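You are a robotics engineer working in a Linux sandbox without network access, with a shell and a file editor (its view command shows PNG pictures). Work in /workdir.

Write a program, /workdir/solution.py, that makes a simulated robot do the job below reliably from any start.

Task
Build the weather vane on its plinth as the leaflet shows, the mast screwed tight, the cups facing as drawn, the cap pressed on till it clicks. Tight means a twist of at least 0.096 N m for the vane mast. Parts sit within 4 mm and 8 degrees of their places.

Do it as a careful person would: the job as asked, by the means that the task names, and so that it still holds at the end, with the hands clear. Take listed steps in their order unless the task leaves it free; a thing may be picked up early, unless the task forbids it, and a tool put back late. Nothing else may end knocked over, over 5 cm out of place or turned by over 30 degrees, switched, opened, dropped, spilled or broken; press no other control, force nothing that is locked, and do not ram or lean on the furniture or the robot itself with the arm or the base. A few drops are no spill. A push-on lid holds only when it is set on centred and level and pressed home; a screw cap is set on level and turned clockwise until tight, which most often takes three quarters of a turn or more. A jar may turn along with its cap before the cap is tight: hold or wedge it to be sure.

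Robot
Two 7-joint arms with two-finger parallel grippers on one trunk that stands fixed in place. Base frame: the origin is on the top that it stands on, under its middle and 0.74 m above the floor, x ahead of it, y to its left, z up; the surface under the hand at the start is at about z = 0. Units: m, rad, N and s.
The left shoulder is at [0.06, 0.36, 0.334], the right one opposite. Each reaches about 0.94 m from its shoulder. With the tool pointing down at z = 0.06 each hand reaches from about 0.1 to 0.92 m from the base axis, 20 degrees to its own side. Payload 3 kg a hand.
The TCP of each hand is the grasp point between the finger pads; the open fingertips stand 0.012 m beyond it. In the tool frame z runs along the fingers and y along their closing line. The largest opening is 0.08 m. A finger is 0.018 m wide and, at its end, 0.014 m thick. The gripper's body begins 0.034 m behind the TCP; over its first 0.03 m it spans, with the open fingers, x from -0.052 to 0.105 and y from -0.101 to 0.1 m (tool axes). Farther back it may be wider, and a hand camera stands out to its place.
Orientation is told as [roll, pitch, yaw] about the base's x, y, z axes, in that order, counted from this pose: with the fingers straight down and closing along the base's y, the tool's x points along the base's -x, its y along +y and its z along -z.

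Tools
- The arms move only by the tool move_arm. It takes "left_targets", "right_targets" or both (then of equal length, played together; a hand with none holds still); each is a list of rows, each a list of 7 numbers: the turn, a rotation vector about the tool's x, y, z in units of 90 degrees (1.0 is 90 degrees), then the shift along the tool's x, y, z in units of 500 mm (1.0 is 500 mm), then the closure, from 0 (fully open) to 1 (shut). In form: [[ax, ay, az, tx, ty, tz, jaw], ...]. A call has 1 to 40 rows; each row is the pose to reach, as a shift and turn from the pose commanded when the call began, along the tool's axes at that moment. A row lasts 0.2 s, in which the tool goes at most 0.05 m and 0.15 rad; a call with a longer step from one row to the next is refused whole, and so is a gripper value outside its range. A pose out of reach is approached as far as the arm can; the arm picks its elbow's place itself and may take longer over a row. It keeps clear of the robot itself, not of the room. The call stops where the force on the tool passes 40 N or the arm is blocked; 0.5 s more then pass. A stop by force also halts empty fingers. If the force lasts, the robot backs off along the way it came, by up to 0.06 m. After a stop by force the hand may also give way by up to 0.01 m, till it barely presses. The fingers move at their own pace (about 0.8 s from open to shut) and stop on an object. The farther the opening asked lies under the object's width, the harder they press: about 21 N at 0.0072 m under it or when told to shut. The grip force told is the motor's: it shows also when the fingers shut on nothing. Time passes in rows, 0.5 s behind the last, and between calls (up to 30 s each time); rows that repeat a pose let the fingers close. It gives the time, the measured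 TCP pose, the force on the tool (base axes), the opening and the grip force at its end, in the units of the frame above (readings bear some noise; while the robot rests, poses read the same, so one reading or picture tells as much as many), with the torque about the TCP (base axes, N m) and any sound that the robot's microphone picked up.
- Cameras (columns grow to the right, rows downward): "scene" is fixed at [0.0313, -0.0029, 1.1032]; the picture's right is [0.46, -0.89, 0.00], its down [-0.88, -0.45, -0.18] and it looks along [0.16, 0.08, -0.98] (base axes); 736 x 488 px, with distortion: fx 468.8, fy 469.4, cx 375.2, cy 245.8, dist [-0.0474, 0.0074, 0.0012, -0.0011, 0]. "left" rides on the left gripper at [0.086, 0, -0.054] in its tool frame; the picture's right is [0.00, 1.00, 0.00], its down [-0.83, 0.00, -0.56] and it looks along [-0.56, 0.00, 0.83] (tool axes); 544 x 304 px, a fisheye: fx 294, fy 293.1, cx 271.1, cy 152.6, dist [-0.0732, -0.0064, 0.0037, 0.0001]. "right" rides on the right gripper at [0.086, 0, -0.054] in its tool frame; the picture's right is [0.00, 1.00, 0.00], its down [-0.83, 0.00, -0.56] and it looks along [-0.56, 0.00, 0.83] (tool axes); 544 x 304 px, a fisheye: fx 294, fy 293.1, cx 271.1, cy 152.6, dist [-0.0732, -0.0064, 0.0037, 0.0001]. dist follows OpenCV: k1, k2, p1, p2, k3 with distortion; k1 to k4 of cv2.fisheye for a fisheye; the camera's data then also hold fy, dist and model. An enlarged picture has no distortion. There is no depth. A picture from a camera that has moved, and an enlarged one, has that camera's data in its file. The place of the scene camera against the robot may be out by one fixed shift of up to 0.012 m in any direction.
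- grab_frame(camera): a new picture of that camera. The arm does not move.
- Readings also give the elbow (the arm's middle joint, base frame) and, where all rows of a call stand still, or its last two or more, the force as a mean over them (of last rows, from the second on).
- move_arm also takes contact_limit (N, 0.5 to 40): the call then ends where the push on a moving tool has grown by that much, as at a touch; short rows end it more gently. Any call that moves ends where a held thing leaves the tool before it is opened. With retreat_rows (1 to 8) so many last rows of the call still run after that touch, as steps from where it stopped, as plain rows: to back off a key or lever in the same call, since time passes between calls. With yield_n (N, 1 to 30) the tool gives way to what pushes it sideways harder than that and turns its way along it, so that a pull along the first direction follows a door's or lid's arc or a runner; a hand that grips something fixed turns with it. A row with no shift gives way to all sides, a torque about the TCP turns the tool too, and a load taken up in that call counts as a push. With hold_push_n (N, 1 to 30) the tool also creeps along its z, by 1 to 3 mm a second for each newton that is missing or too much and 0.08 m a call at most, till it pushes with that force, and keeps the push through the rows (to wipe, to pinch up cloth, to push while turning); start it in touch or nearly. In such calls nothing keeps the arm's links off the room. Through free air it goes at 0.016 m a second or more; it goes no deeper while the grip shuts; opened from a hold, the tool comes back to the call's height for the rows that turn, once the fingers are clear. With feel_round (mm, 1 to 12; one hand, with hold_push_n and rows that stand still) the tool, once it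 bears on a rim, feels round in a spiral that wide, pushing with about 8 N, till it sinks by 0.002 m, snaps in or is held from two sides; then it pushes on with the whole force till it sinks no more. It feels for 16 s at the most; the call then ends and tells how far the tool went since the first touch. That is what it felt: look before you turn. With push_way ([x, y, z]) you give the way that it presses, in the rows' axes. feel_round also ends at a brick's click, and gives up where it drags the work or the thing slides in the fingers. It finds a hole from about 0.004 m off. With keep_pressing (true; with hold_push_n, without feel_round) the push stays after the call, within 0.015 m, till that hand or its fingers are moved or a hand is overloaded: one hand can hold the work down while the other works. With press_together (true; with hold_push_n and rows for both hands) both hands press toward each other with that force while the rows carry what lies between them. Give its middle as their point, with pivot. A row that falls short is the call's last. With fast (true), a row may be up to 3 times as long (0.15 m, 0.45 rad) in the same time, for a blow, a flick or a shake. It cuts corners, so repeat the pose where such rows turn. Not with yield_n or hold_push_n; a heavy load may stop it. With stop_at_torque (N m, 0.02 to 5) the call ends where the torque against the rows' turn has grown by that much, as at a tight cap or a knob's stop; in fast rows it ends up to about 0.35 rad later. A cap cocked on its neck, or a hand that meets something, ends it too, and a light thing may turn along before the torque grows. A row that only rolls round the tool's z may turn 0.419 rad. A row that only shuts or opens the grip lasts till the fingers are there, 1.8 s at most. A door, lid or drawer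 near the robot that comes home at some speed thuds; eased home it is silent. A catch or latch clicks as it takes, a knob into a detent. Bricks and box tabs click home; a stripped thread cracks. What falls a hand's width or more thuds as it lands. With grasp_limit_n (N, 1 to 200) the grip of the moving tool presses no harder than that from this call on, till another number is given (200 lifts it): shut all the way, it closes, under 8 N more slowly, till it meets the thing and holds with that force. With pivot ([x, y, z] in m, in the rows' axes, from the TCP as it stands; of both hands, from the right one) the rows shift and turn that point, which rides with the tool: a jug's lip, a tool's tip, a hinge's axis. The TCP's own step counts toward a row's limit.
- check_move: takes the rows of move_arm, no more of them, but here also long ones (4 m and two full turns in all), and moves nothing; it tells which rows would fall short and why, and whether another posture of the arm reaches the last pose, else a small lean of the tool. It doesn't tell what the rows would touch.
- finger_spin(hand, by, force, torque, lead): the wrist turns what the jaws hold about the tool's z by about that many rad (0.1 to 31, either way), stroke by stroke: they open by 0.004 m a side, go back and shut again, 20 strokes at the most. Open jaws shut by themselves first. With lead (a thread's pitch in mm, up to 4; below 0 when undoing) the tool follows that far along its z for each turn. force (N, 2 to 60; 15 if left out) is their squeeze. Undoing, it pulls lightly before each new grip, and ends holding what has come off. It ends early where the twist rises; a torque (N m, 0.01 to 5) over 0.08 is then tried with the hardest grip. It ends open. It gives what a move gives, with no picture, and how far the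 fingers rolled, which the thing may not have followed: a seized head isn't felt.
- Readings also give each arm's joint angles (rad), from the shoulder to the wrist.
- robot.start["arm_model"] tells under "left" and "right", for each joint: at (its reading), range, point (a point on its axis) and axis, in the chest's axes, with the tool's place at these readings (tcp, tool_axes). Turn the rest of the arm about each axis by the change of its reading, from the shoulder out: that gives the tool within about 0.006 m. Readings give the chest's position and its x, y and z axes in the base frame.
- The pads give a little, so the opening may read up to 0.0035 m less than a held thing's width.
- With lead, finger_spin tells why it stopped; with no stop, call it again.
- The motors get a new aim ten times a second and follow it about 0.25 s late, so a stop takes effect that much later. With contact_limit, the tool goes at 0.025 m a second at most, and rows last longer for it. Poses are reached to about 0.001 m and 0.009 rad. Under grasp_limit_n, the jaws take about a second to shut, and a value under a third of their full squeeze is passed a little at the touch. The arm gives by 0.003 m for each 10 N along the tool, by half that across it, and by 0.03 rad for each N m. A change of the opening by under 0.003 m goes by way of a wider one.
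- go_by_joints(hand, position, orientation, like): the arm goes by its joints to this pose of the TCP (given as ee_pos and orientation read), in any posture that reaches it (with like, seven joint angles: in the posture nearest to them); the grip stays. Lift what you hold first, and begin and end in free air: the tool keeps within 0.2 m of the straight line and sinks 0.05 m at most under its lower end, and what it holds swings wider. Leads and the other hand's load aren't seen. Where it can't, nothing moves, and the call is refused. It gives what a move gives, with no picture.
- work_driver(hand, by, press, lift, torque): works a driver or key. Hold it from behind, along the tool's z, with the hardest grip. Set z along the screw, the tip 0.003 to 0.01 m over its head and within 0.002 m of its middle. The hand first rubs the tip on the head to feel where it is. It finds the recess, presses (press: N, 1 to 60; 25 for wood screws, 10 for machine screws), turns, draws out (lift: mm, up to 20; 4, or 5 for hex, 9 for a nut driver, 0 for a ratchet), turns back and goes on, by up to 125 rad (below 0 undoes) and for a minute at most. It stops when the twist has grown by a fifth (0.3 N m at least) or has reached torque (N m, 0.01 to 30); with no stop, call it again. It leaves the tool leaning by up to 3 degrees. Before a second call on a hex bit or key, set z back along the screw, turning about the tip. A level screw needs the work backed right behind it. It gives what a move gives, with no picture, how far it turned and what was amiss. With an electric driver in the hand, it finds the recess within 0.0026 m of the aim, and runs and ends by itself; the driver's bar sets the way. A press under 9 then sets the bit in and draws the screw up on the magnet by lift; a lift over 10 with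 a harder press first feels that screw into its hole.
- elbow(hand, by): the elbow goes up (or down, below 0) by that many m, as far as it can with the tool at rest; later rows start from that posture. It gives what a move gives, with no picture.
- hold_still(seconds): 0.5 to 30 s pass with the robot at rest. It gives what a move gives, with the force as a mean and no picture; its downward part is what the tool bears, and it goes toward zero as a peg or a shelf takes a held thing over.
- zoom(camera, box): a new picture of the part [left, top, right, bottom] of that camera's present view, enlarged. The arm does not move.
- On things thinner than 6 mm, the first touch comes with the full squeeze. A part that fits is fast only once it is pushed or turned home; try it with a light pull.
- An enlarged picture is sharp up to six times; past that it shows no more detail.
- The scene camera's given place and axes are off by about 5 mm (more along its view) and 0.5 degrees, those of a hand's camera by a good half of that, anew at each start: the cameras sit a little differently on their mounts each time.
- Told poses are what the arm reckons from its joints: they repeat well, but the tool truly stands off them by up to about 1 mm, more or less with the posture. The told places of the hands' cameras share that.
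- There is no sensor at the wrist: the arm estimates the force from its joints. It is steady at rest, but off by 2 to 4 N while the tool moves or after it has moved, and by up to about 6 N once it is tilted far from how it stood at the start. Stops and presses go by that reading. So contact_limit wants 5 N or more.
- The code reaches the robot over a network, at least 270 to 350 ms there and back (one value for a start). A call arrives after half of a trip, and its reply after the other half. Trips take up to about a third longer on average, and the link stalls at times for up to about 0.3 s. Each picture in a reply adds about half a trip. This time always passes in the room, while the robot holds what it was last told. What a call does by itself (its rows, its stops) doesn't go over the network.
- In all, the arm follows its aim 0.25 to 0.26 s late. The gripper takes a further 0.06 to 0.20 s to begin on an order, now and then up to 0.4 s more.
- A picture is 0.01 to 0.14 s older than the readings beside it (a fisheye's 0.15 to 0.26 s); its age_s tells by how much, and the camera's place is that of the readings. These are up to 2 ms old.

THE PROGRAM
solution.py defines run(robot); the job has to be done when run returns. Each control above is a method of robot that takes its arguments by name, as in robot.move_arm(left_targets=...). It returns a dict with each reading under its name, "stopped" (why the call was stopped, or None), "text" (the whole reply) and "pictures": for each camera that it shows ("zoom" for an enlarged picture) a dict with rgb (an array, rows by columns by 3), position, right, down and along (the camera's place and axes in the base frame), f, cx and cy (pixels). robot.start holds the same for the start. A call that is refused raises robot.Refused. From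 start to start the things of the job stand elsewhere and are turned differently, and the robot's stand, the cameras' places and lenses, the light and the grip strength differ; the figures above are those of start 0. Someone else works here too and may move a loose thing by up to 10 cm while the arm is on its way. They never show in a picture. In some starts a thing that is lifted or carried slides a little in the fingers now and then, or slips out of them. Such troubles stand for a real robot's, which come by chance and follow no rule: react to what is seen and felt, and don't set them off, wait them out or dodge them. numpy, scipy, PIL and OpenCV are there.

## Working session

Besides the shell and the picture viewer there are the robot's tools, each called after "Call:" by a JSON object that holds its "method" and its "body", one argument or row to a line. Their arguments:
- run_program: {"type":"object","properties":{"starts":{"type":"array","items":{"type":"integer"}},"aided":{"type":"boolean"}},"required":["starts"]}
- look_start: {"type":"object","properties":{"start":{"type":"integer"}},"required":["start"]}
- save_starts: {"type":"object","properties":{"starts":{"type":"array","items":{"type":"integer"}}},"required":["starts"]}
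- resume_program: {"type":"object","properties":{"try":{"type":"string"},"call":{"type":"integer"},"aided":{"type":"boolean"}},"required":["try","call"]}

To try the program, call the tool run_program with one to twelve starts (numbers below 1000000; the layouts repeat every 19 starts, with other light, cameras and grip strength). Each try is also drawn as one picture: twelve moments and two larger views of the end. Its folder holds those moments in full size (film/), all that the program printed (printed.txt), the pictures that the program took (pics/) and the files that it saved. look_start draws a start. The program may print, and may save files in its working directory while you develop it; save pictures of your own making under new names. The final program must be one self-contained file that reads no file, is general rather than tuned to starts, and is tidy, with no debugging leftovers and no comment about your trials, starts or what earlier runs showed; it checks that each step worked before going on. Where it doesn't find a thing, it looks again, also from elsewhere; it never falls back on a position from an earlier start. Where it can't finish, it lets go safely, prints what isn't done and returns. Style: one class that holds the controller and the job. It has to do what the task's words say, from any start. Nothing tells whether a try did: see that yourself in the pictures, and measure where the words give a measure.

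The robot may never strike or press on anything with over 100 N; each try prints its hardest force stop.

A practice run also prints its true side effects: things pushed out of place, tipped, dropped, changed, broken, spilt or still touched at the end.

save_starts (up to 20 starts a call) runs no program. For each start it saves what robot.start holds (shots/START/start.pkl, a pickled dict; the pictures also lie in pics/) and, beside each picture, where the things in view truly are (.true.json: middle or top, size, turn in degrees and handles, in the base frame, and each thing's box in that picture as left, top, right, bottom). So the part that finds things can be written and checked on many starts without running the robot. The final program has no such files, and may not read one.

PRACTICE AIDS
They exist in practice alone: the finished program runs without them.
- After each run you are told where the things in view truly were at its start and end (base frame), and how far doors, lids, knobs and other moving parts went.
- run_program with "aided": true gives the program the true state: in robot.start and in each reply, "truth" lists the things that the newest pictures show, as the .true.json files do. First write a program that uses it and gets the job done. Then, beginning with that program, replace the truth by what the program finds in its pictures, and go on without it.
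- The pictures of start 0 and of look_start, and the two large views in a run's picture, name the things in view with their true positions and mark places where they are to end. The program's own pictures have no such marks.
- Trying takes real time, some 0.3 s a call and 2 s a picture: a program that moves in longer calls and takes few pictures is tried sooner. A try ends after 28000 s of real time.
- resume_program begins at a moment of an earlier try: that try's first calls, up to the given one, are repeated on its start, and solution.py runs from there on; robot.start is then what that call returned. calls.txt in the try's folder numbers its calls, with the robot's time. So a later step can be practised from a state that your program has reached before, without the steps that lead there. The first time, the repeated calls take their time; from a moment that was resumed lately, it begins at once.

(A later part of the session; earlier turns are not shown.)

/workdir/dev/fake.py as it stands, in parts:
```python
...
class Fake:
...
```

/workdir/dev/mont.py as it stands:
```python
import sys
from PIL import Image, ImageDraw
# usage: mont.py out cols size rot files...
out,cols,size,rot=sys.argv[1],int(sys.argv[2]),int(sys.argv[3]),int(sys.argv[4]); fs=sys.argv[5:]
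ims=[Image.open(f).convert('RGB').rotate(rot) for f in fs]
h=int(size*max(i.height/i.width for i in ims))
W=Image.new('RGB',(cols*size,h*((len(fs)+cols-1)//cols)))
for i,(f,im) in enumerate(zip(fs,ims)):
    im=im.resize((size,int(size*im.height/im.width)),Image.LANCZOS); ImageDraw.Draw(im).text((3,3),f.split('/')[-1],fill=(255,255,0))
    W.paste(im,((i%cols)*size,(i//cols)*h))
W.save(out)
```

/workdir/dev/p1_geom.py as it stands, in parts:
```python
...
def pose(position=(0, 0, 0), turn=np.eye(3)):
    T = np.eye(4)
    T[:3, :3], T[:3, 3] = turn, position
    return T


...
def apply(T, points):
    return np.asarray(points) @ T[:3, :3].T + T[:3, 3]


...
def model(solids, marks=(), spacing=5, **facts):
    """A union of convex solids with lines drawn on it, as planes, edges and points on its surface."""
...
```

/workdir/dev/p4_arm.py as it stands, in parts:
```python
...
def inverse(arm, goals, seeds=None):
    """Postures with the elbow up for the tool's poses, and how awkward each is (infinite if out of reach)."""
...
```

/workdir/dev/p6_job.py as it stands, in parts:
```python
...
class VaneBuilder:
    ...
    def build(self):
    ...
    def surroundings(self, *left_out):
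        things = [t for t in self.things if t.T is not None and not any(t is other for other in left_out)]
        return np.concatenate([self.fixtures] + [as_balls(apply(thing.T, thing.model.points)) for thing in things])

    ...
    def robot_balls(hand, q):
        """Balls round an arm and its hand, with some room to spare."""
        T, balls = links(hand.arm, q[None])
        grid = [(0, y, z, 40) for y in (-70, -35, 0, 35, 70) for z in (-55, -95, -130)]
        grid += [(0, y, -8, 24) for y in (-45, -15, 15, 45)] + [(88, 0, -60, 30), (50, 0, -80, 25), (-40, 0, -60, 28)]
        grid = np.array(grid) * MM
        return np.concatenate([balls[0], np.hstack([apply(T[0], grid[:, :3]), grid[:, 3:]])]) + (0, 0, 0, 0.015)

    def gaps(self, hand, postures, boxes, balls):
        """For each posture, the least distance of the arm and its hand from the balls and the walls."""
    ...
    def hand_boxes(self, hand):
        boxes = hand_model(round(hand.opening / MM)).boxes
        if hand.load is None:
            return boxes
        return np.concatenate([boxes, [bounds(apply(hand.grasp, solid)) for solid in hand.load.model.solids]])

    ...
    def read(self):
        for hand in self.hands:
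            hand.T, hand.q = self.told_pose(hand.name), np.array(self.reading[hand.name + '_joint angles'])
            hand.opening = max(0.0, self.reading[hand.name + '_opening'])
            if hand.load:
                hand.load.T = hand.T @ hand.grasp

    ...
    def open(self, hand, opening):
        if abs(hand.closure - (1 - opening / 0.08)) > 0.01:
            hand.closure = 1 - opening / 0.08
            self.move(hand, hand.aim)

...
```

```bash
cd /workdir && python3 dev/mont.py /tmp/a.png 3 544 180 runs/007_start0/left_ov2.png runs/007_start0/left_ov1.png runs/007_start0/left_ov0.png runs/007_start0/right_ov2.png runs/007_start0/right_ov1.png runs/007_start0/right_ov0.png; python3 dev/mont.py /tmp/b.png 2 800 0 runs/003_start14/leaf.png runs/007_start0/leaf.png
```

```text
(no output)
```

View /tmp/a.png

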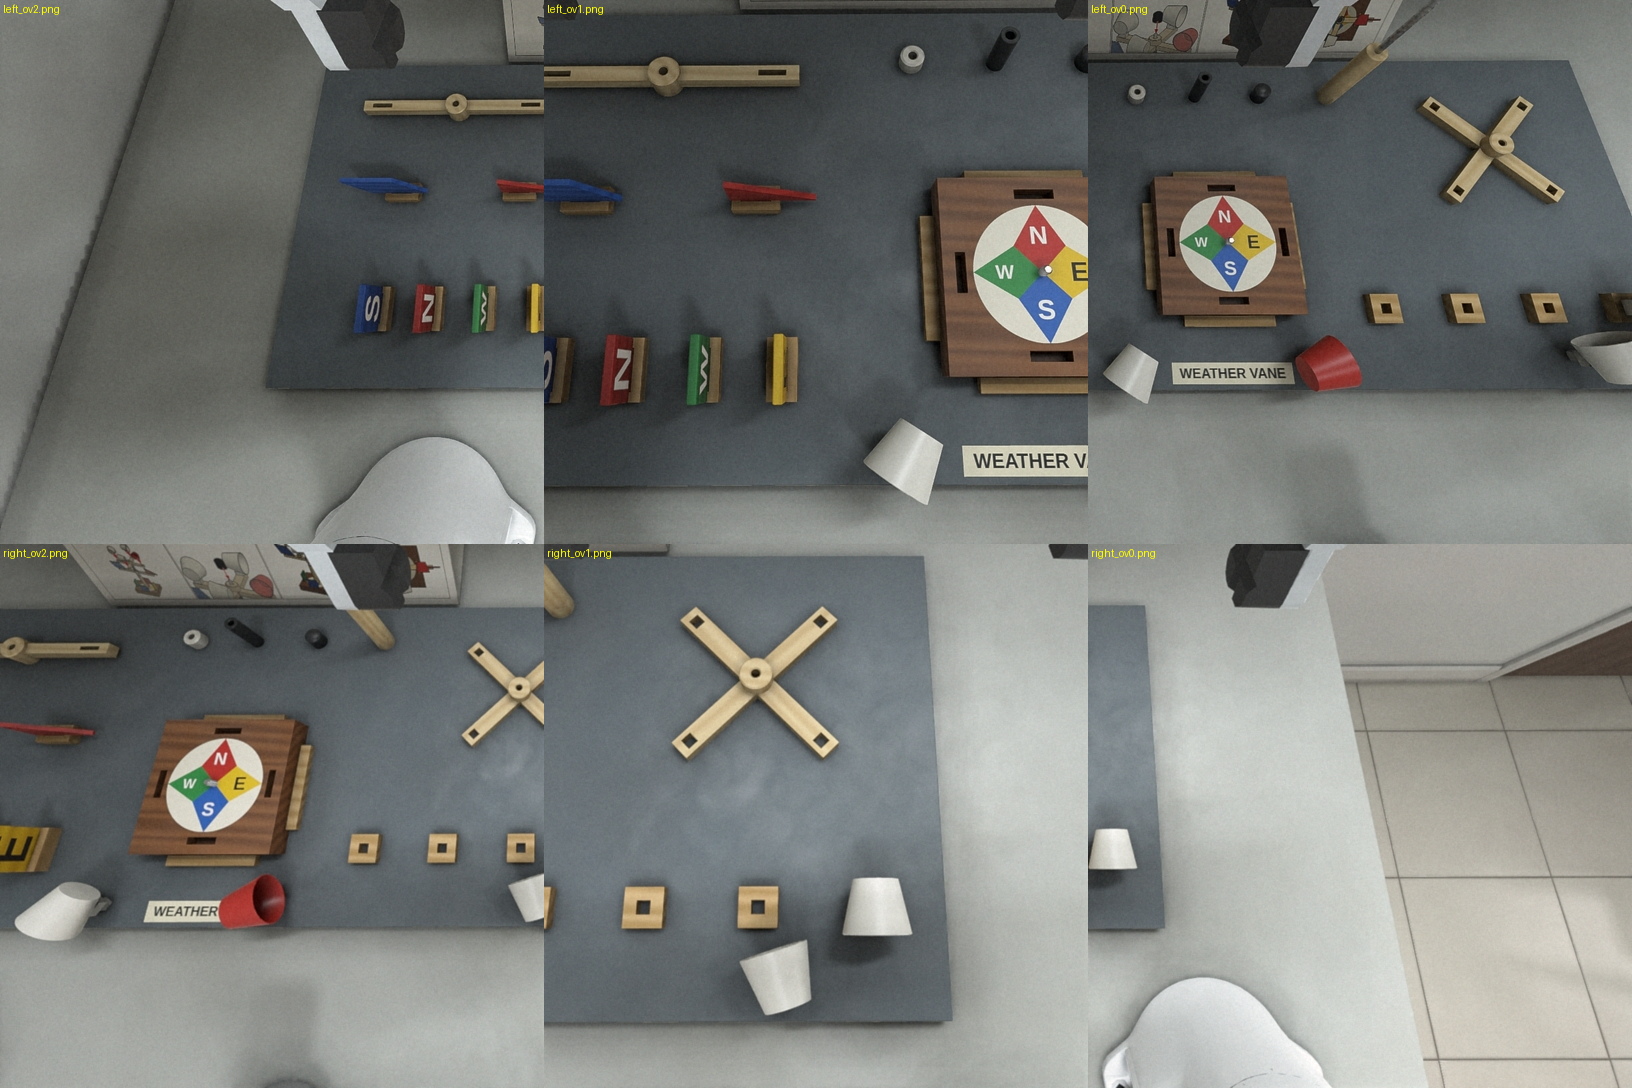

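View /tmp/b.png

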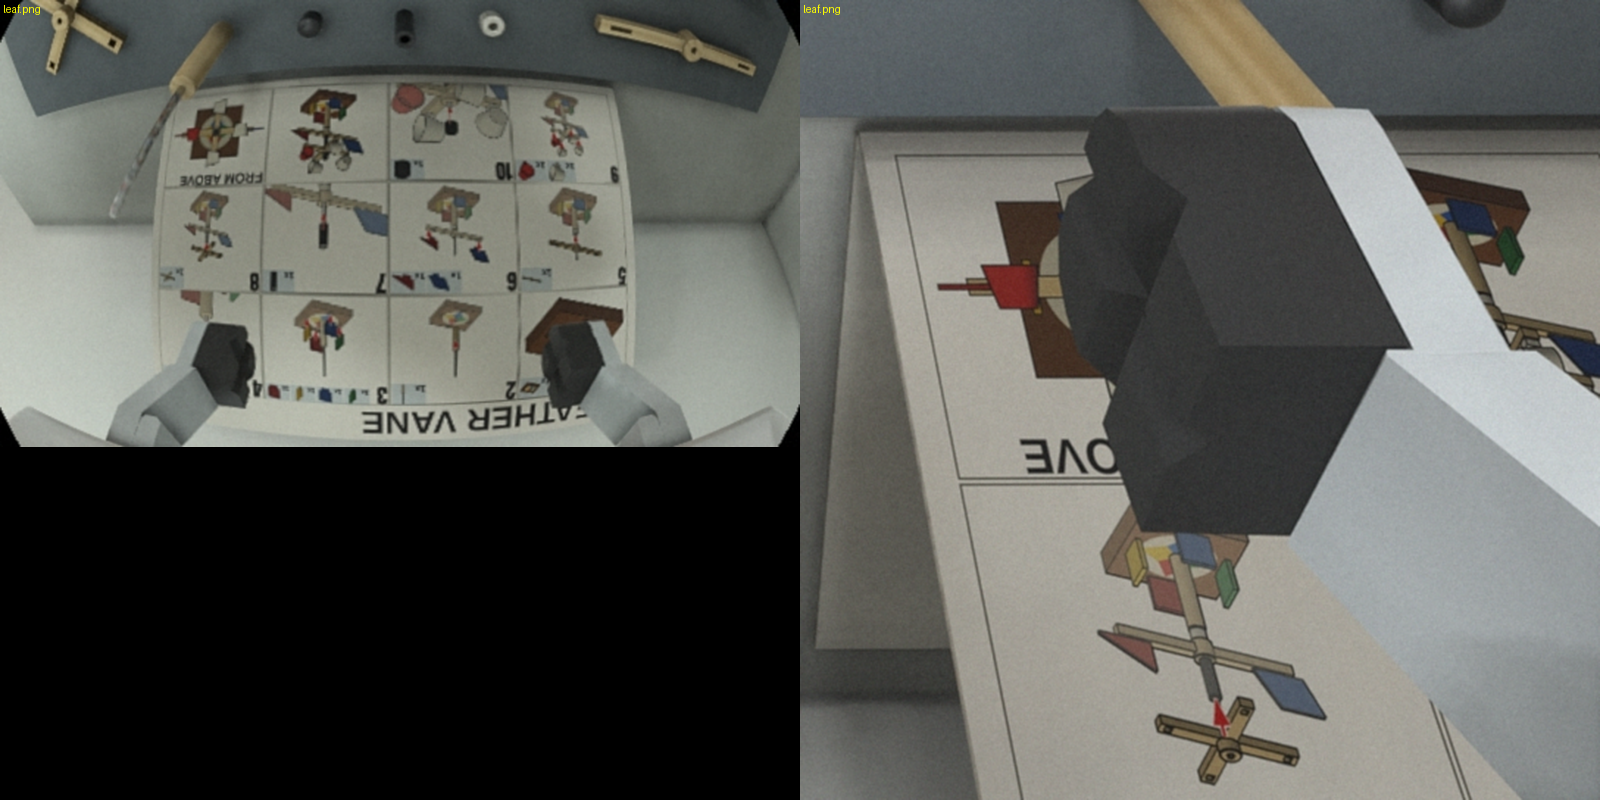

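```bash
cd /workdir && cat > dev/tmp/w1.py <<'E'
import sys
sys.argv=['x']
exec(open('/workdir/dev/fake.py').read().split("if __name__")[0])
os.chdir('/tmp')
class W(Off):
    def post_watcher(self, option):
        hand, watcher, seat = option.hand, option.hand.other, option.seat
        print(option.part.name, hand.name, option.T.round(2), option.q.round(2))
        self.open(watcher, 0.08)
        place = seat.base.T @ seat.local
        target = apply(place, Z * (seat.entry - option.part.model.peg * MM + 4 * MM))
        balls = np.concatenate([self.surroundings()] + [self.robot_balls(hand, q) for q in (*option.postures, hand.q)])
        cameras, costs,par = [], [],[]
        for way, rise, distance in itertools.product(np.arange(0, 2 * PI, PI / 9), (0.3, 0.5, 0.7), (0.22, 0.28, 0.35)):
            turn = rot(Z * way) @ rot(Y * (rise + 0.2)) @ np.stack([Y, Z, X], 1)
            sight = rot(Z * way) @ rot(Y * rise) @ X
            cameras.append(pose(target - distance * sight, turn)); par.append((round(np.degrees(way)),rise,distance))
        tools = np.array(cameras) @ inv(watcher.mount)
        postures, awkward = inverse(watcher.arm, tools)
        for k in np.flatnonzero(np.isfinite(awkward)):
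            print(par[k],tools[k][:3,3].round(2),tools[k][:3,2].round(2),round(awkward[k],1),postures[k].round(1),self.gaps(watcher, postures[k][None], self.hand_boxes(watcher), balls)[0].round(3))
        if option.part.name=='tile': sys.exit()
        super().post_watcher(option)
d=W(Fake(14)); d.c0=time.process_time(); print(d.hands[0].arm.low,d.hands[0].arm.high, d.hands[0].mount); d.build()
E
python3 dev/tmp/w1.py
```

```text
[-2.86234 -1.72788 -2.86234  0.10472 -2.86234 -0.57596 -3.64774] [2.86234 1.72788 2.86234 3.03687 2.86234 3.12414 2.07694] [[ 2.06999834e-04 -8.27000126e-01 -5.62201697e-01  8.61022278e-02]
 [ 9.99994852e-01  1.97142161e-03 -2.53177313e-03  1.13519559e-03]
 [ 3.20211327e-03 -5.62198279e-01  8.26996277e-01 -5.36978370e-02]
 [ 0.00000000e+00  0.00000000e+00  0.00000000e+00  1.00000000e+00]]
  mast  wood   r w6 tilt 0/0 cost 0.1+0.0 0.1+0.0 drop 0 n2 t4 j2 cpu1
mast right [[-0.5  -0.87  0.    0.3 ]
 [-0.87  0.5   0.   -0.  ]
 [ 0.    0.   -1.    0.22]
 [ 0.    0.    0.    1.  ]] [ 0.97 -0.18 -0.    2.59  0.    0.74 -0.08]
(0, 0.7, 0.22) [ 0.23 -0.01  0.15] [ 0.07  0.   -1.  ] 0.2 [ 1.1 -0.1  0.   2.7 -0.1  0.5  1.3] -0.078
(0, 0.7, 0.28) [ 0.18 -0.01  0.19] [ 0.07  0.   -1.  ] 0.1 [ 1.3 -0.2  0.   2.8 -0.1  0.6  1.4] -0.077
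(0, 0.7, 0.35) [ 0.13 -0.01  0.24] [ 0.07  0.   -1.  ] 0.1 [ 1.4 -0.4  0.   2.8 -0.1  0.8  1.5] -0.035
(20, 0.7, 0.22) [ 0.23 -0.03  0.15] [ 0.07  0.03 -1.  ] 0.8 [ 1.2 -0.   0.   2.6 -0.1  0.5  1.6] -0.084
(120, 0.3, 0.22) [ 0.36 -0.1   0.12] [-0.23  0.39 -0.89] 0.5 [ 1.   0.6 -0.   1.8 -0.   1.2 -3.2] -0.108
(120, 0.3, 0.28) [ 0.39 -0.15  0.13] [-0.23  0.39 -0.89] 0.6 [ 1.   0.7 -0.   1.5 -0.   1.4 -3.2] -0.102
(120, 0.3, 0.35) [ 0.42 -0.21  0.15] [-0.23  0.39 -0.89] 0.8 [ 1.   0.9 -0.   1.  -0.   1.6 -3.2] -0.11
(120, 0.5, 0.22) [ 0.35 -0.09  0.14] [-0.14  0.23 -0.96] 0.6 [ 1.   0.4 -0.   2.1 -0.   1.  -3.2] -0.09
(120, 0.5, 0.28) [ 0.38 -0.13  0.17] [-0.14  0.23 -0.96] 0.6 [ 1.   0.5 -0.   1.8 -0.   1.1 -3.2] -0.092
(120, 0.5, 0.35) [ 0.41 -0.19  0.2 ] [-0.14  0.23 -0.96] 0.6 [ 1.   0.6 -0.   1.5 -0.   1.3 -3.2] -0.11
(120, 0.7, 0.22) [ 0.35 -0.07  0.15] [-0.04  0.06 -1.  ] 0.6 [ 1.   0.2 -0.   2.3 -0.   0.7 -3.2] -0.099
(120, 0.7, 0.28) [ 0.37 -0.11  0.19] [-0.04  0.06 -1.  ] 0.6 [ 1.   0.3 -0.   2.1 -0.   0.9 -3.2] -0.096
(120, 0.7, 0.35) [ 0.39 -0.16  0.24] [-0.04  0.06 -1.  ] 0.6 [ 1.   0.3 -0.   1.8 -0.   1.  -3.2] -0.104
(140, 0.3, 0.22) [ 0.39 -0.07  0.12] [-0.35  0.29 -0.89] 0.1 [ 0.9  0.5  0.   1.8  0.1  1.2 -3. ] -0.084
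(140, 0.3, 0.28) [ 0.43 -0.11  0.13] [-0.35  0.29 -0.89] 0.1 [ 0.9  0.7  0.   1.6  0.1  1.4 -3. ] -0.075
(140, 0.3, 0.35) [ 0.48 -0.15  0.15] [-0.35  0.29 -0.89] 0.3 [ 0.9  0.9  0.   1.1  0.1  1.6 -3. ] -0.07
(140, 0.5, 0.22) [ 0.38 -0.07  0.14] [-0.21  0.17 -0.96] 0.1 [ 0.9  0.4  0.   2.1  0.1  1.  -3. ] -0.107
(140, 0.5, 0.28) [ 0.42 -0.1   0.17] [-0.21  0.17 -0.96] 0.1 [ 0.9  0.5  0.   1.8  0.1  1.1 -3. ] -0.09
(140, 0.5, 0.35) [ 0.47 -0.14  0.2 ] [-0.21  0.17 -0.96] 0.1 [ 0.9  0.6  0.   1.5  0.   1.3 -3. ] -0.079
(140, 0.7, 0.22) [ 0.37 -0.05  0.15] [-0.06  0.04 -1.  ] 0.1 [ 0.9  0.2  0.   2.3  0.   0.7 -2.9] -0.088
(140, 0.7, 0.28) [ 0.4  -0.08  0.19] [-0.06  0.04 -1.  ] 0.1 [ 0.9  0.2  0.   2.1  0.   0.9 -2.9] -0.094
(140, 0.7, 0.35) [ 0.44 -0.12  0.24] [-0.06  0.04 -1.  ] 0.1 [ 0.9  0.3  0.   1.9  0.   1.  -3. ] -0.096
(160, 0.3, 0.22) [ 0.41 -0.04  0.12] [-0.43  0.15 -0.89] 0.1 [ 0.8  0.5  0.   1.9  0.2  1.2 -2.8] -0.086
(160, 0.3, 0.28) [ 0.46 -0.06  0.13] [-0.43  0.15 -0.89] 0.1 [ 0.7  0.6  0.   1.7  0.2  1.3 -2.8] -0.051
(160, 0.3, 0.35) [ 0.52 -0.08  0.15] [-0.43  0.15 -0.89] 0.2 [ 0.7  0.8  0.   1.3  0.2  1.5 -2.8] -0.02
(160, 0.5, 0.22) [ 0.4  -0.04  0.14] [-0.26  0.09 -0.96] 0.1 [ 0.8  0.3  0.   2.1  0.2  0.9 -2.8] -0.093
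(160, 0.5, 0.28) [ 0.44 -0.05  0.17] [-0.26  0.09 -0.96] 0.1 [ 0.8  0.4  0.   1.9  0.1  1.1 -2.8] -0.074
(160, 0.5, 0.35) [ 0.5  -0.08  0.2 ] [-0.26  0.09 -0.96] 0.1 [ 0.7  0.5  0.   1.7  0.1  1.2 -2.8] -0.044
(160, 0.7, 0.22) [ 0.38 -0.03  0.15] [-0.07  0.02 -1.  ] 0.1 [ 0.9  0.2  0.   2.3  0.1  0.7 -2.7] -0.078
(160, 0.7, 0.28) [ 0.42 -0.05  0.19] [-0.07  0.02 -1.  ] 0.1 [ 0.8  0.2  0.   2.2  0.   0.8 -2.7] -0.087
(160, 0.7, 0.35) [ 0.47 -0.06  0.24] [-0.07  0.02 -1.  ] 0.1 [ 0.8  0.3  0.   2.   0.   1.  -2.7] -0.077
(180, 0.3, 0.22) [ 0.41 -0.    0.12] [-0.46 -0.   -0.89] 0.1 [ 0.7  0.4  0.   2.1  0.3  1.  -2.7] -0.066
(180, 0.3, 0.28) [ 0.47 -0.    0.13] [-0.46 -0.   -0.89] 0.1 [ 0.6  0.5  0.   1.9  0.3  1.2 -2.7] -0.018
(180, 0.3, 0.35) [ 0.54 -0.    0.15] [-0.46 -0.   -0.89] 0.1 [ 0.5  0.6  0.   1.6  0.2  1.3 -2.7] -0.008
(180, 0.5, 0.22) [ 0.4  -0.    0.14] [-0.27 -0.   -0.96] 0.1 [ 0.7  0.3  0.   2.3  0.3  0.8 -2.6] -0.093
(180, 0.5, 0.28) [ 0.45 -0.    0.17] [-0.27 -0.   -0.96] 0.1 [ 0.7  0.3  0.   2.1  0.2  1.  -2.6] -0.07
(180, 0.5, 0.35) [ 0.51 -0.    0.2 ] [-0.27 -0.   -0.96] 0.1 [ 0.6  0.4  0.   1.9  0.2  1.1 -2.6] -0.012
(180, 0.7, 0.22) [ 0.38 -0.    0.15] [-0.07 -0.   -1.  ] 0.1 [ 0.8  0.1  0.   2.4  0.1  0.6 -2.4] -0.093
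(180, 0.7, 0.28) [ 0.43 -0.    0.19] [-0.07 -0.   -1.  ] 0.1 [ 0.8  0.1  0.   2.3  0.1  0.8 -2.4] -0.095
(180, 0.7, 0.35) [ 0.48 -0.    0.24] [-0.07 -0.   -1.  ] 0.1 [ 0.7  0.2  0.   2.1  0.1  0.9 -2.5] -0.057
(200, 0.3, 0.22) [0.41 0.03 0.12] [-0.43 -0.16 -0.89] 0.1 [ 0.6  0.3  0.   2.3  0.5  0.9 -2.5] -0.038
(200, 0.3, 0.28) [0.46 0.05 0.13] [-0.43 -0.16 -0.89] 0.1 [ 0.5  0.3  0.   2.2  0.4  1.  -2.5] -0.008
(200, 0.3, 0.35) [0.52 0.08 0.15] [-0.43 -0.16 -0.89] 0.1 [ 0.4  0.4  0.   2.   0.4  1.1 -2.6] -0.008
(200, 0.5, 0.22) [0.39 0.03 0.14] [-0.25 -0.1  -0.96] 0.1 [ 0.7  0.2  0.   2.4  0.4  0.7 -2.4] -0.069
(200, 0.5, 0.28) [0.44 0.05 0.17] [-0.25 -0.1  -0.96] 0.1 [ 0.6  0.2  0.   2.3  0.3  0.8 -2.4] -0.032
(200, 0.5, 0.35) [0.5  0.07 0.2 ] [-0.25 -0.1  -0.96] 0.1 [ 0.5  0.2  0.   2.1  0.3  1.  -2.4] -0.008
(200, 0.7, 0.22) [0.38 0.02 0.15] [-0.07 -0.03 -1.  ] 0.1 [ 0.8  0.1  0.   2.5  0.1  0.6 -2.1] -0.091
(200, 0.7, 0.28) [0.42 0.04 0.19] [-0.07 -0.03 -1.  ] 0.1 [ 0.7  0.   0.   2.4  0.1  0.7 -2.2] -0.076
(200, 0.7, 0.35) [0.47 0.06 0.24] [-0.07 -0.03 -1.  ] 0.1 [ 0.6  0.   0.   2.3  0.1  0.9 -2.2] -0.035
(220, 0.3, 0.22) [0.39 0.07 0.12] [-0.35 -0.3  -0.89] 0.2 [ 0.6  0.2  0.   2.5  0.7  0.7 -2.4] -0.034
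(220, 0.3, 0.28) [0.43 0.1  0.13] [-0.35 -0.3  -0.89] 0.1 [ 0.5  0.2  0.   2.4  0.6  0.8 -2.4] 0.022
(220, 0.3, 0.35) [0.48 0.15 0.15] [-0.35 -0.3  -0.89] 0.1 [ 0.3  0.2  0.   2.3  0.5  1.  -2.5] -0.008
(220, 0.5, 0.22) [0.38 0.06 0.14] [-0.21 -0.18 -0.96] 0.2 [ 0.7  0.1  0.   2.6  0.5  0.6 -2.1] -0.067
(220, 0.5, 0.28) [0.42 0.09 0.17] [-0.21 -0.18 -0.96] 0.1 [ 0.6  0.   0.   2.5  0.4  0.7 -2.2] -0.019
(220, 0.5, 0.35) [0.47 0.13 0.2 ] [-0.21 -0.18 -0.96] 0.1 [ 0.4  0.   0.   2.4  0.3  0.9 -2.2] 0.016
(220, 0.7, 0.22) [0.36 0.05 0.15] [-0.05 -0.05 -1.  ] 0.1 [ 0.8  0.   0.   2.6  0.1  0.5 -1.8] -0.08
(220, 0.7, 0.28) [0.4  0.08 0.19] [-0.05 -0.05 -1.  ] 0.1 [ 0.7 -0.1 -0.   2.6  0.1  0.7 -1.9] -0.046
(220, 0.7, 0.35) [0.44 0.11 0.24] [-0.05 -0.05 -1.  ] 0.1 [ 0.6 -0.1 -0.   2.5  0.1  0.8 -1.9] -0.012
(240, 0.3, 0.22) [0.36 0.09 0.12] [-0.23 -0.4  -0.89] 0.3 [ 0.6  0.1  0.   2.7  1.   0.6 -2.3] -0.034
(240, 0.3, 0.28) [0.39 0.14 0.13] [-0.23 -0.4  -0.89] 0.2 [ 0.5 -0.  -0.   2.7  0.8  0.7 -2.3] 0.024
(240, 0.3, 0.35) [0.42 0.2  0.15] [-0.23 -0.4  -0.89] 0.2 [ 0.3 -0.  -0.   2.6  0.7  0.8 -2.4] 0.03
(240, 0.5, 0.22) [0.35 0.08 0.14] [-0.13 -0.24 -0.96] 0.3 [ 0.8 -0.  -0.   2.7  0.6  0.5 -1.9] -0.053
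(240, 0.5, 0.28) [0.38 0.12 0.17] [-0.13 -0.24 -0.96] 0.2 [ 0.6 -0.1 -0.   2.7  0.5  0.6 -1.9] -0.003
(240, 0.5, 0.35) [0.41 0.18 0.2 ] [-0.13 -0.24 -0.96] 0.1 [ 0.4 -0.2 -0.   2.7  0.4  0.7 -2. ] 0.03
(240, 0.7, 0.22) [0.34 0.06 0.15] [-0.03 -0.07 -1.  ] 0.2 [ 0.8 -0.1 -0.   2.7  0.1  0.5 -1.4] -0.065
(240, 0.7, 0.28) [0.37 0.1  0.19] [-0.03 -0.07 -1.  ] 0.1 [ 0.7 -0.2 -0.   2.7  0.1  0.6 -1.5] -0.035
(240, 0.7, 0.35) [0.39 0.15 0.24] [-0.03 -0.07 -1.  ] 0.1 [ 0.6 -0.3 -0.   2.7  0.1  0.8 -1.6] 0.01
(260, 0.3, 0.22) [0.32 0.1  0.12] [-0.08 -0.45 -0.89] 0.7 [ 0.8 -0.  -0.   2.8  1.4  0.4 -2.3] -0.024
(260, 0.3, 0.28) [0.33 0.16 0.13] [-0.08 -0.45 -0.89] 1.0 [ 0.6 -0.2 -0.   2.9  1.1  0.5 -2.2] 0.03
(260, 0.5, 0.22) [0.32 0.09 0.14] [-0.04 -0.27 -0.96] 0.7 [ 0.9 -0.1 -0.   2.8  0.7  0.3 -1.6] -0.054
(260, 0.5, 0.28) [0.33 0.14 0.17] [-0.04 -0.27 -0.96] 1.0 [ 0.7 -0.3 -0.1  2.9  0.6  0.4 -1.6] -0.0
(260, 0.7, 0.22) [0.32 0.07 0.15] [-0.01 -0.07 -1.  ] 0.2 [ 0.8 -0.1 -0.   2.8  0.1  0.4 -1. ] -0.038
(260, 0.7, 0.28) [0.33 0.12 0.19] [-0.01 -0.07 -1.  ] 0.3 [ 0.7 -0.3 -0.   2.9  0.1  0.6 -1.1] -0.008
(260, 0.7, 0.35) [0.33 0.17 0.24] [-0.01 -0.07 -1.  ] 0.4 [ 0.6 -0.6 -0.   2.9  0.1  0.8 -1.2] 0.03
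(280, 0.3, 0.22) [0.29 0.1  0.12] [ 0.08 -0.45 -0.89] 1.5 [ 1.  -0.1 -0.   2.8  1.9  0.2 -2.3] -0.042
(280, 0.5, 0.22) [0.29 0.09 0.14] [ 0.05 -0.27 -0.96] 2.3 [ 1.1 -0.2 -0.1  3.   0.8  0.1 -1.2] -0.017
(280, 0.7, 0.22) [0.29 0.07 0.15] [ 0.02 -0.07 -1.  ] 0.4 [ 0.9 -0.2 -0.   2.9  0.1  0.4 -0.6] -0.047
(280, 0.7, 0.28) [0.28 0.12 0.19] [ 0.02 -0.07 -1.  ] 1.1 [ 0.8 -0.5 -0.   3.   0.1  0.6 -0.6] -0.01
(300, 0.7, 0.22) [0.26 0.06 0.15] [ 0.04 -0.06 -1.  ] 0.6 [ 1.  -0.2 -0.   2.9  0.   0.4 -0.1] -0.059
(320, 0.7, 0.22) [0.24 0.04 0.15] [ 0.06 -0.04 -1.  ] 0.5 [ 1.  -0.2  0.   2.9 -0.1  0.4  0.4] -0.079
(340, 0.5, 0.22) [0.21 0.03 0.14] [ 0.26 -0.09 -0.96] 1.1 [ 1.  -0.1  0.   2.9 -0.8  0.3  1.5] -0.035
(340, 0.7, 0.22) [0.23 0.02 0.15] [ 0.07 -0.02 -1.  ] 0.2 [ 1.1 -0.2  0.   2.8 -0.1  0.4  0.9] -0.078
(340, 0.7, 0.28) [0.19 0.04 0.19] [ 0.07 -0.02 -1.  ] 0.5 [ 1.2 -0.4  0.   2.9 -0.1  0.6  0.9] -0.046
(340, 0.7, 0.35) [0.14 0.05 0.24] [ 0.07 -0.02 -1.  ] 0.8 [ 1.3 -0.6  0.   2.9 -0.1  0.8  1.1] -0.007
done: mast
  tile  red    l w6 tilt 50/50 cost 0.5+0.0 0.6+0.0 drop 0 n2 t33 j6 cpu13
tile left [[ 0.    1.    0.    0.36]
 [ 0.64 -0.    0.77 -0.02]
 [ 0.77  0.   -0.64  0.07]
 [ 0.    0.    0.    1.  ]] [ 1.1   0.66 -0.05  1.85 -0.37  1.44 -0.32]
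(0, 0.7, 0.22) [ 0.28 -0.    0.14] [ 0.07  0.   -1.  ] 0.2 [ 1.  -0.   0.   2.7 -0.1  0.4  1.2] -0.101
(0, 0.7, 0.28) [ 0.23 -0.    0.18] [ 0.07  0.   -1.  ] 0.1 [ 1.1 -0.2  0.   2.8 -0.1  0.6  1.2] -0.073
(0, 0.7, 0.35) [ 0.18 -0.    0.23] [ 0.07  0.   -1.  ] 0.1 [ 1.3 -0.4  0.   2.8 -0.1  0.7  1.3] -0.073
(20, 0.5, 0.22) [ 0.27 -0.04  0.12] [ 0.25  0.09 -0.96] 1.2 [ 0.9 -0.   0.   2.8 -0.9  0.2  1.4] -0.086
(20, 0.7, 0.22) [ 0.28 -0.03  0.14] [ 0.07  0.03 -1.  ] 0.2 [ 1.  -0.1  0.   2.8 -0.1  0.4  0.7] -0.092
(20, 0.7, 0.28) [ 0.24 -0.05  0.18] [ 0.07  0.03 -1.  ] 0.4 [ 1.  -0.3  0.   2.9 -0.1  0.5  0.8] -0.088
(20, 0.7, 0.35) [ 0.19 -0.07  0.23] [ 0.07  0.03 -1.  ] 0.9 [ 1.2 -0.6  0.   2.9 -0.1  0.7  0.9] -0.055
(40, 0.7, 0.22) [ 0.3  -0.06  0.14] [ 0.05  0.05 -1.  ] 0.3 [ 0.9 -0.1  0.   2.8 -0.   0.4  0.2] -0.106
(40, 0.7, 0.28) [ 0.26 -0.08  0.18] [ 0.05  0.05 -1.  ] 0.9 [ 0.9 -0.4  0.   2.9 -0.   0.5  0.3] -0.086
(60, 0.7, 0.22) [ 0.32 -0.07  0.14] [ 0.03  0.07 -1.  ] 0.3 [ 0.8 -0.1 -0.   2.8  0.1  0.4 -0.3] -0.091
(60, 0.7, 0.28) [ 0.3  -0.11  0.18] [ 0.03  0.07 -1.  ] 0.9 [ 0.8 -0.4 -0.   2.9  0.   0.5 -0.3] -0.073
(80, 0.3, 0.22) [ 0.34 -0.11  0.1 ] [ 0.08  0.45 -0.89] 1.0 [ 0.8  0.  -0.   2.8  1.8  0.3 -2.3] -0.097
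(80, 0.3, 0.28) [ 0.33 -0.17  0.12] [ 0.08  0.45 -0.89] 1.6 [ 0.7 -0.2 -0.   2.9  1.6  0.3 -2.2] -0.083
(80, 0.5, 0.22) [ 0.34 -0.1   0.12] [ 0.04  0.27 -0.96] 1.1 [ 0.9 -0.  -0.   2.8  0.9  0.2 -1.4] -0.099
(80, 0.7, 0.22) [ 0.34 -0.08  0.14] [ 0.01  0.07 -1.  ] 0.2 [ 0.8 -0.1 -0.   2.8  0.1  0.4 -0.7] -0.099
(80, 0.7, 0.28) [ 0.34 -0.13  0.18] [ 0.01  0.07 -1.  ] 0.4 [ 0.7 -0.3 -0.   2.9  0.1  0.5 -0.8] -0.073
(80, 0.7, 0.35) [ 0.33 -0.18  0.23] [ 0.01  0.07 -1.  ] 0.8 [ 0.6 -0.6 -0.   2.9  0.1  0.7 -0.9] -0.073
(100, 0.3, 0.22) [ 0.38 -0.11  0.1 ] [-0.08  0.45 -0.89] 0.5 [ 0.6  0.1  0.   2.7  1.3  0.4 -2.3] -0.12
(100, 0.3, 0.28) [ 0.39 -0.17  0.12] [-0.08  0.45 -0.89] 0.4 [ 0.5 -0.  -0.   2.8  1.1  0.5 -2.3] -0.079
(100, 0.3, 0.35) [ 0.4  -0.23  0.14] [-0.08  0.45 -0.89] 0.3 [ 0.3 -0.1 -0.   2.8  0.9  0.6 -2.3] -0.06
(100, 0.5, 0.22) [ 0.37 -0.1   0.12] [-0.05  0.27 -0.96] 0.4 [ 0.7  0.   0.   2.7  0.7  0.4 -1.7] -0.092
(100, 0.5, 0.28) [ 0.38 -0.15  0.15] [-0.05  0.27 -0.96] 0.3 [ 0.6 -0.1 -0.   2.8  0.6  0.5 -1.7] -0.072
(100, 0.5, 0.35) [ 0.39 -0.21  0.19] [-0.05  0.27 -0.96] 0.2 [ 0.4 -0.3 -0.   2.8  0.5  0.6 -1.8] -0.065
(100, 0.7, 0.22) [ 0.37 -0.08  0.14] [-0.02  0.07 -1.  ] 0.2 [ 0.7 -0.  -0.   2.7  0.2  0.4 -1.2] -0.094
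(100, 0.7, 0.28) [ 0.38 -0.13  0.18] [-0.02  0.07 -1.  ] 0.1 [ 0.6 -0.2 -0.   2.7  0.1  0.6 -1.2] -0.082
(100, 0.7, 0.35) [ 0.39 -0.18  0.23] [-0.02  0.07 -1.  ] 0.1 [ 0.5 -0.4 -0.   2.8  0.1  0.7 -1.3] -0.07
(120, 0.3, 0.22) [ 0.41 -0.1   0.1 ] [-0.23  0.39 -0.89] 0.3 [ 0.5  0.2  0.   2.5  0.9  0.6 -2.3] -0.106
(120, 0.3, 0.28) [ 0.44 -0.15  0.12] [-0.23  0.39 -0.89] 0.2 [ 0.4  0.1  0.   2.5  0.8  0.7 -2.3] -0.083
(120, 0.3, 0.35) [ 0.47 -0.21  0.14] [-0.23  0.39 -0.89] 0.1 [ 0.2  0.1  0.   2.5  0.6  0.8 -2.4] -0.028
(120, 0.5, 0.22) [ 0.41 -0.09  0.12] [-0.14  0.23 -0.96] 0.2 [ 0.6  0.1  0.   2.6  0.6  0.5 -2. ] -0.094
(120, 0.5, 0.28) [ 0.43 -0.13  0.15] [-0.14  0.23 -0.96] 0.2 [ 0.5  0.   0.   2.6  0.5  0.6 -2. ] -0.095
(120, 0.5, 0.35) [ 0.46 -0.19  0.19] [-0.14  0.23 -0.96] 0.1 [ 0.3 -0.  -0.   2.5  0.4  0.7 -2.1] -0.043
(120, 0.7, 0.22) [ 0.4  -0.07  0.14] [-0.04  0.06 -1.  ] 0.2 [ 0.7  0.   0.   2.6  0.2  0.5 -1.5] -0.098
(120, 0.7, 0.28) [ 0.42 -0.11  0.18] [-0.04  0.06 -1.  ] 0.1 [ 0.6 -0.1 -0.   2.6  0.1  0.6 -1.6] -0.071
(120, 0.7, 0.35) [ 0.45 -0.16  0.23] [-0.04  0.06 -1.  ] 0.1 [ 0.5 -0.2 -0.   2.6  0.1  0.8 -1.7] -0.065
(140, 0.3, 0.22) [ 0.44 -0.08  0.1 ] [-0.35  0.29 -0.89] 0.1 [ 0.5  0.3  0.1  2.3  0.6  0.8 -2.4] -0.093
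(140, 0.3, 0.28) [ 0.49 -0.11  0.12] [-0.35  0.29 -0.89] 0.1 [ 0.4  0.3  0.   2.3  0.5  0.9 -2.4] -0.047
(140, 0.3, 0.35) [ 0.54 -0.15  0.14] [-0.35  0.29 -0.89] 0.1 [ 0.3  0.3  0.   2.1  0.5  1.  -2.5] -0.021
(140, 0.5, 0.22) [ 0.43 -0.07  0.12] [-0.21  0.17 -0.96] 0.1 [ 0.6  0.2  0.   2.4  0.4  0.6 -2.2] -0.102
(140, 0.5, 0.28) [ 0.47 -0.1   0.15] [-0.21  0.17 -0.96] 0.1 [ 0.5  0.2  0.   2.4  0.4  0.8 -2.2] -0.078
(140, 0.5, 0.35) [ 0.52 -0.14  0.19] [-0.21  0.17 -0.96] 0.1 [ 0.4  0.2  0.   2.3  0.3  0.9 -2.3] -0.014
(140, 0.7, 0.22) [ 0.42 -0.06  0.14] [-0.06  0.05 -1.  ] 0.1 [ 0.7  0.1  0.   2.5  0.1  0.6 -1.9] -0.095
(140, 0.7, 0.28) [ 0.45 -0.09  0.18] [-0.06  0.05 -1.  ] 0.1 [ 0.6  0.1  0.   2.4  0.1  0.7 -1.9] -0.088
(140, 0.7, 0.35) [ 0.49 -0.12  0.23] [-0.06  0.05 -1.  ] 0.1 [ 0.5  0.   0.   2.3  0.1  0.8 -2. ] -0.047
(160, 0.3, 0.22) [ 0.46 -0.04  0.1 ] [-0.43  0.15 -0.89] 0.1 [ 0.5  0.4  0.   2.1  0.4  1.  -2.5] -0.056
(160, 0.3, 0.28) [ 0.51 -0.06  0.12] [-0.43  0.15 -0.89] 0.1 [ 0.4  0.5  0.   2.   0.4  1.1 -2.6] -0.038
(160, 0.3, 0.35) [ 0.58 -0.08  0.14] [-0.43  0.15 -0.89] 0.1 [ 0.4  0.5  0.   1.8  0.3  1.2 -2.6] -0.014
(160, 0.5, 0.22) [ 0.45 -0.04  0.12] [-0.26  0.09 -0.96] 0.1 [ 0.6  0.3  0.   2.3  0.3  0.8 -2.4] -0.096
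(160, 0.5, 0.28) [ 0.5  -0.06  0.15] [-0.26  0.09 -0.96] 0.1 [ 0.5  0.3  0.   2.1  0.3  0.9 -2.4] -0.044
(160, 0.5, 0.35) [ 0.56 -0.08  0.19] [-0.26  0.09 -0.96] 0.1 [ 0.4  0.3  0.   2.   0.2  1.  -2.5] -0.008
(160, 0.7, 0.22) [ 0.43 -0.03  0.14] [-0.07  0.02 -1.  ] 0.1 [ 0.7  0.2  0.   2.4  0.1  0.6 -2.2] -0.098
(160, 0.7, 0.28) [ 0.47 -0.05  0.18] [-0.07  0.02 -1.  ] 0.1 [ 0.6  0.2  0.   2.3  0.1  0.7 -2.2] -0.08
(160, 0.7, 0.35) [ 0.53 -0.07  0.23] [-0.07  0.02 -1.  ] 0.1 [ 0.5  0.2  0.   2.1  0.1  0.9 -2.3] -0.028
(180, 0.3, 0.22) [ 0.47 -0.01  0.1 ] [-0.46 -0.   -0.89] 0.1 [ 0.6  0.5  0.   1.9  0.3  1.1 -2.7] -0.031
(180, 0.3, 0.28) [ 0.52 -0.01  0.12] [-0.46 -0.   -0.89] 0.1 [ 0.5  0.6  0.   1.7  0.2  1.2 -2.7] -0.04
(180, 0.3, 0.35) [ 0.59 -0.01  0.14] [-0.46 -0.   -0.89] 0.2 [ 0.5  0.7  0.   1.4  0.2  1.4 -2.7] -0.035
(180, 0.5, 0.22) [ 0.45 -0.01  0.12] [-0.27 -0.   -0.96] 0.1 [ 0.7  0.4  0.   2.1  0.2  0.9 -2.6] -0.061
(180, 0.5, 0.28) [ 0.51 -0.01  0.15] [-0.27 -0.   -0.96] 0.1 [ 0.6  0.4  0.   2.   0.2  1.  -2.6] -0.025
(180, 0.5, 0.35) [ 0.57 -0.01  0.19] [-0.27 -0.   -0.96] 0.1 [ 0.6  0.5  0.   1.7  0.1  1.2 -2.6] -0.008
(180, 0.7, 0.22) [ 0.44 -0.01  0.14] [-0.07 -0.   -1.  ] 0.1 [ 0.7  0.2  0.   2.3  0.1  0.7 -2.5] -0.1
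(180, 0.7, 0.28) [ 0.48 -0.01  0.18] [-0.07 -0.   -1.  ] 0.1 [ 0.7  0.2  0.   2.2  0.1  0.8 -2.5] -0.073
(180, 0.7, 0.35) [ 0.54 -0.01  0.23] [-0.07 -0.   -1.  ] 0.1 [ 0.6  0.3  0.   2.   0.   1.  -2.5] -0.016
(200, 0.3, 0.22) [0.46 0.03 0.1 ] [-0.43 -0.16 -0.89] 0.1 [ 0.7  0.6  0.   1.8  0.2  1.2 -2.9] -0.048
(200, 0.3, 0.28) [0.51 0.05 0.12] [-0.43 -0.16 -0.89] 0.1 [ 0.7  0.7  0.   1.5  0.1  1.4 -2.9] -0.039
(200, 0.3, 0.35) [0.58 0.07 0.14] [-0.43 -0.16 -0.89] 0.3 [ 0.6  0.9  0.   1.1  0.1  1.6 -2.9] -0.05
(200, 0.5, 0.22) [0.45 0.03 0.12] [-0.25 -0.09 -0.96] 0.1 [ 0.7  0.4  0.   2.   0.1  1.  -2.8] -0.072
(200, 0.5, 0.28) [0.5  0.05 0.15] [-0.25 -0.09 -0.96] 0.1 [ 0.7  0.5  0.   1.8  0.1  1.1 -2.8] -0.042
(200, 0.5, 0.35) [0.56 0.07 0.19] [-0.25 -0.09 -0.96] 0.1 [ 0.7  0.6  0.   1.5  0.1  1.3 -2.8] -0.008
(200, 0.7, 0.22) [0.43 0.02 0.14] [-0.07 -0.03 -1.  ] 0.1 [ 0.8  0.3  0.   2.2  0.   0.7 -2.7] -0.084
(200, 0.7, 0.28) [0.47 0.04 0.18] [-0.07 -0.03 -1.  ] 0.1 [ 0.8  0.3  0.   2.1  0.   0.8 -2.8] -0.066
(200, 0.7, 0.35) [0.53 0.06 0.23] [-0.07 -0.03 -1.  ] 0.1 [ 0.7  0.4  0.   1.8  0.   1.  -2.8] -0.014
(220, 0.3, 0.22) [0.44 0.06 0.1 ] [-0.35 -0.3  -0.89] 0.1 [ 0.8  0.6  0.   1.7  0.1  1.3 -3. ] -0.073
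(220, 0.3, 0.28) [0.49 0.1  0.12] [-0.35 -0.3  -0.89] 0.2 [ 0.8  0.8  0.   1.4  0.   1.4 -3. ] -0.052
(220, 0.3, 0.35) [0.54 0.14 0.14] [-0.35 -0.3  -0.89] 1.1 [ 0.8  1.1  0.   0.8  0.   1.7 -3. ] -0.107
(220, 0.5, 0.22) [0.43 0.06 0.12] [-0.21 -0.18 -0.96] 0.1 [ 0.8  0.5  0.   2.   0.   1.  -3. ] -0.073
(220, 0.5, 0.28) [0.47 0.09 0.15] [-0.21 -0.18 -0.96] 0.1 [ 0.8  0.5  0.   1.7  0.   1.1 -3. ] -0.044
(220, 0.5, 0.35) [0.52 0.13 0.19] [-0.21 -0.18 -0.96] 0.2 [ 0.8  0.7  0.   1.4  0.   1.3 -3. ] -0.031
(220, 0.7, 0.22) [0.42 0.05 0.14] [-0.05 -0.05 -1.  ] 0.1 [ 0.8  0.3  0.   2.2  0.   0.7 -3. ] -0.096
(220, 0.7, 0.28) [0.45 0.07 0.18] [-0.05 -0.05 -1.  ] 0.1 [ 0.8  0.3  0.   2.   0.   0.9 -3. ] -0.07
(220, 0.7, 0.35) [0.49 0.11 0.23] [-0.05 -0.05 -1.  ] 0.1 [ 0.8  0.4  0.   1.8  0.   1.  -3. ] -0.036
(240, 0.3, 0.22) [0.41 0.09 0.1 ] [-0.23 -0.4  -0.89] 1.0 [ 0.9  0.6 -0.   1.7 -0.1  1.3 -3.2] -0.08
(240, 0.3, 0.28) [0.44 0.14 0.12] [-0.23 -0.4  -0.89] 1.1 [ 0.9  0.8 -0.   1.4 -0.   1.4 -3.2] -0.077
(240, 0.3, 0.35) [0.47 0.2  0.14] [-0.23 -0.4  -0.89] 2.0 [ 1.   1.1 -0.   0.8 -0.   1.7 -3.2] -0.11
(240, 0.5, 0.28) [0.43 0.12 0.15] [-0.13 -0.24 -0.96] 1.1 [ 0.9  0.5 -0.   1.7 -0.   1.1 -3.2] -0.069
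(240, 0.5, 0.35) [0.46 0.18 0.19] [-0.13 -0.24 -0.96] 1.1 [ 0.9  0.7 -0.   1.4 -0.   1.3 -3.2] -0.06
(340, 0.7, 0.22) [0.28 0.02 0.14] [ 0.07 -0.02 -1.  ] 0.2 [ 1.1  0.  -0.   2.6 -0.2  0.5  1.5] -0.085
(340, 0.7, 0.28) [0.24 0.04 0.18] [ 0.07 -0.02 -1.  ] 0.6 [ 1.2 -0.1  0.   2.6 -0.1  0.6  1.6] -0.078
```

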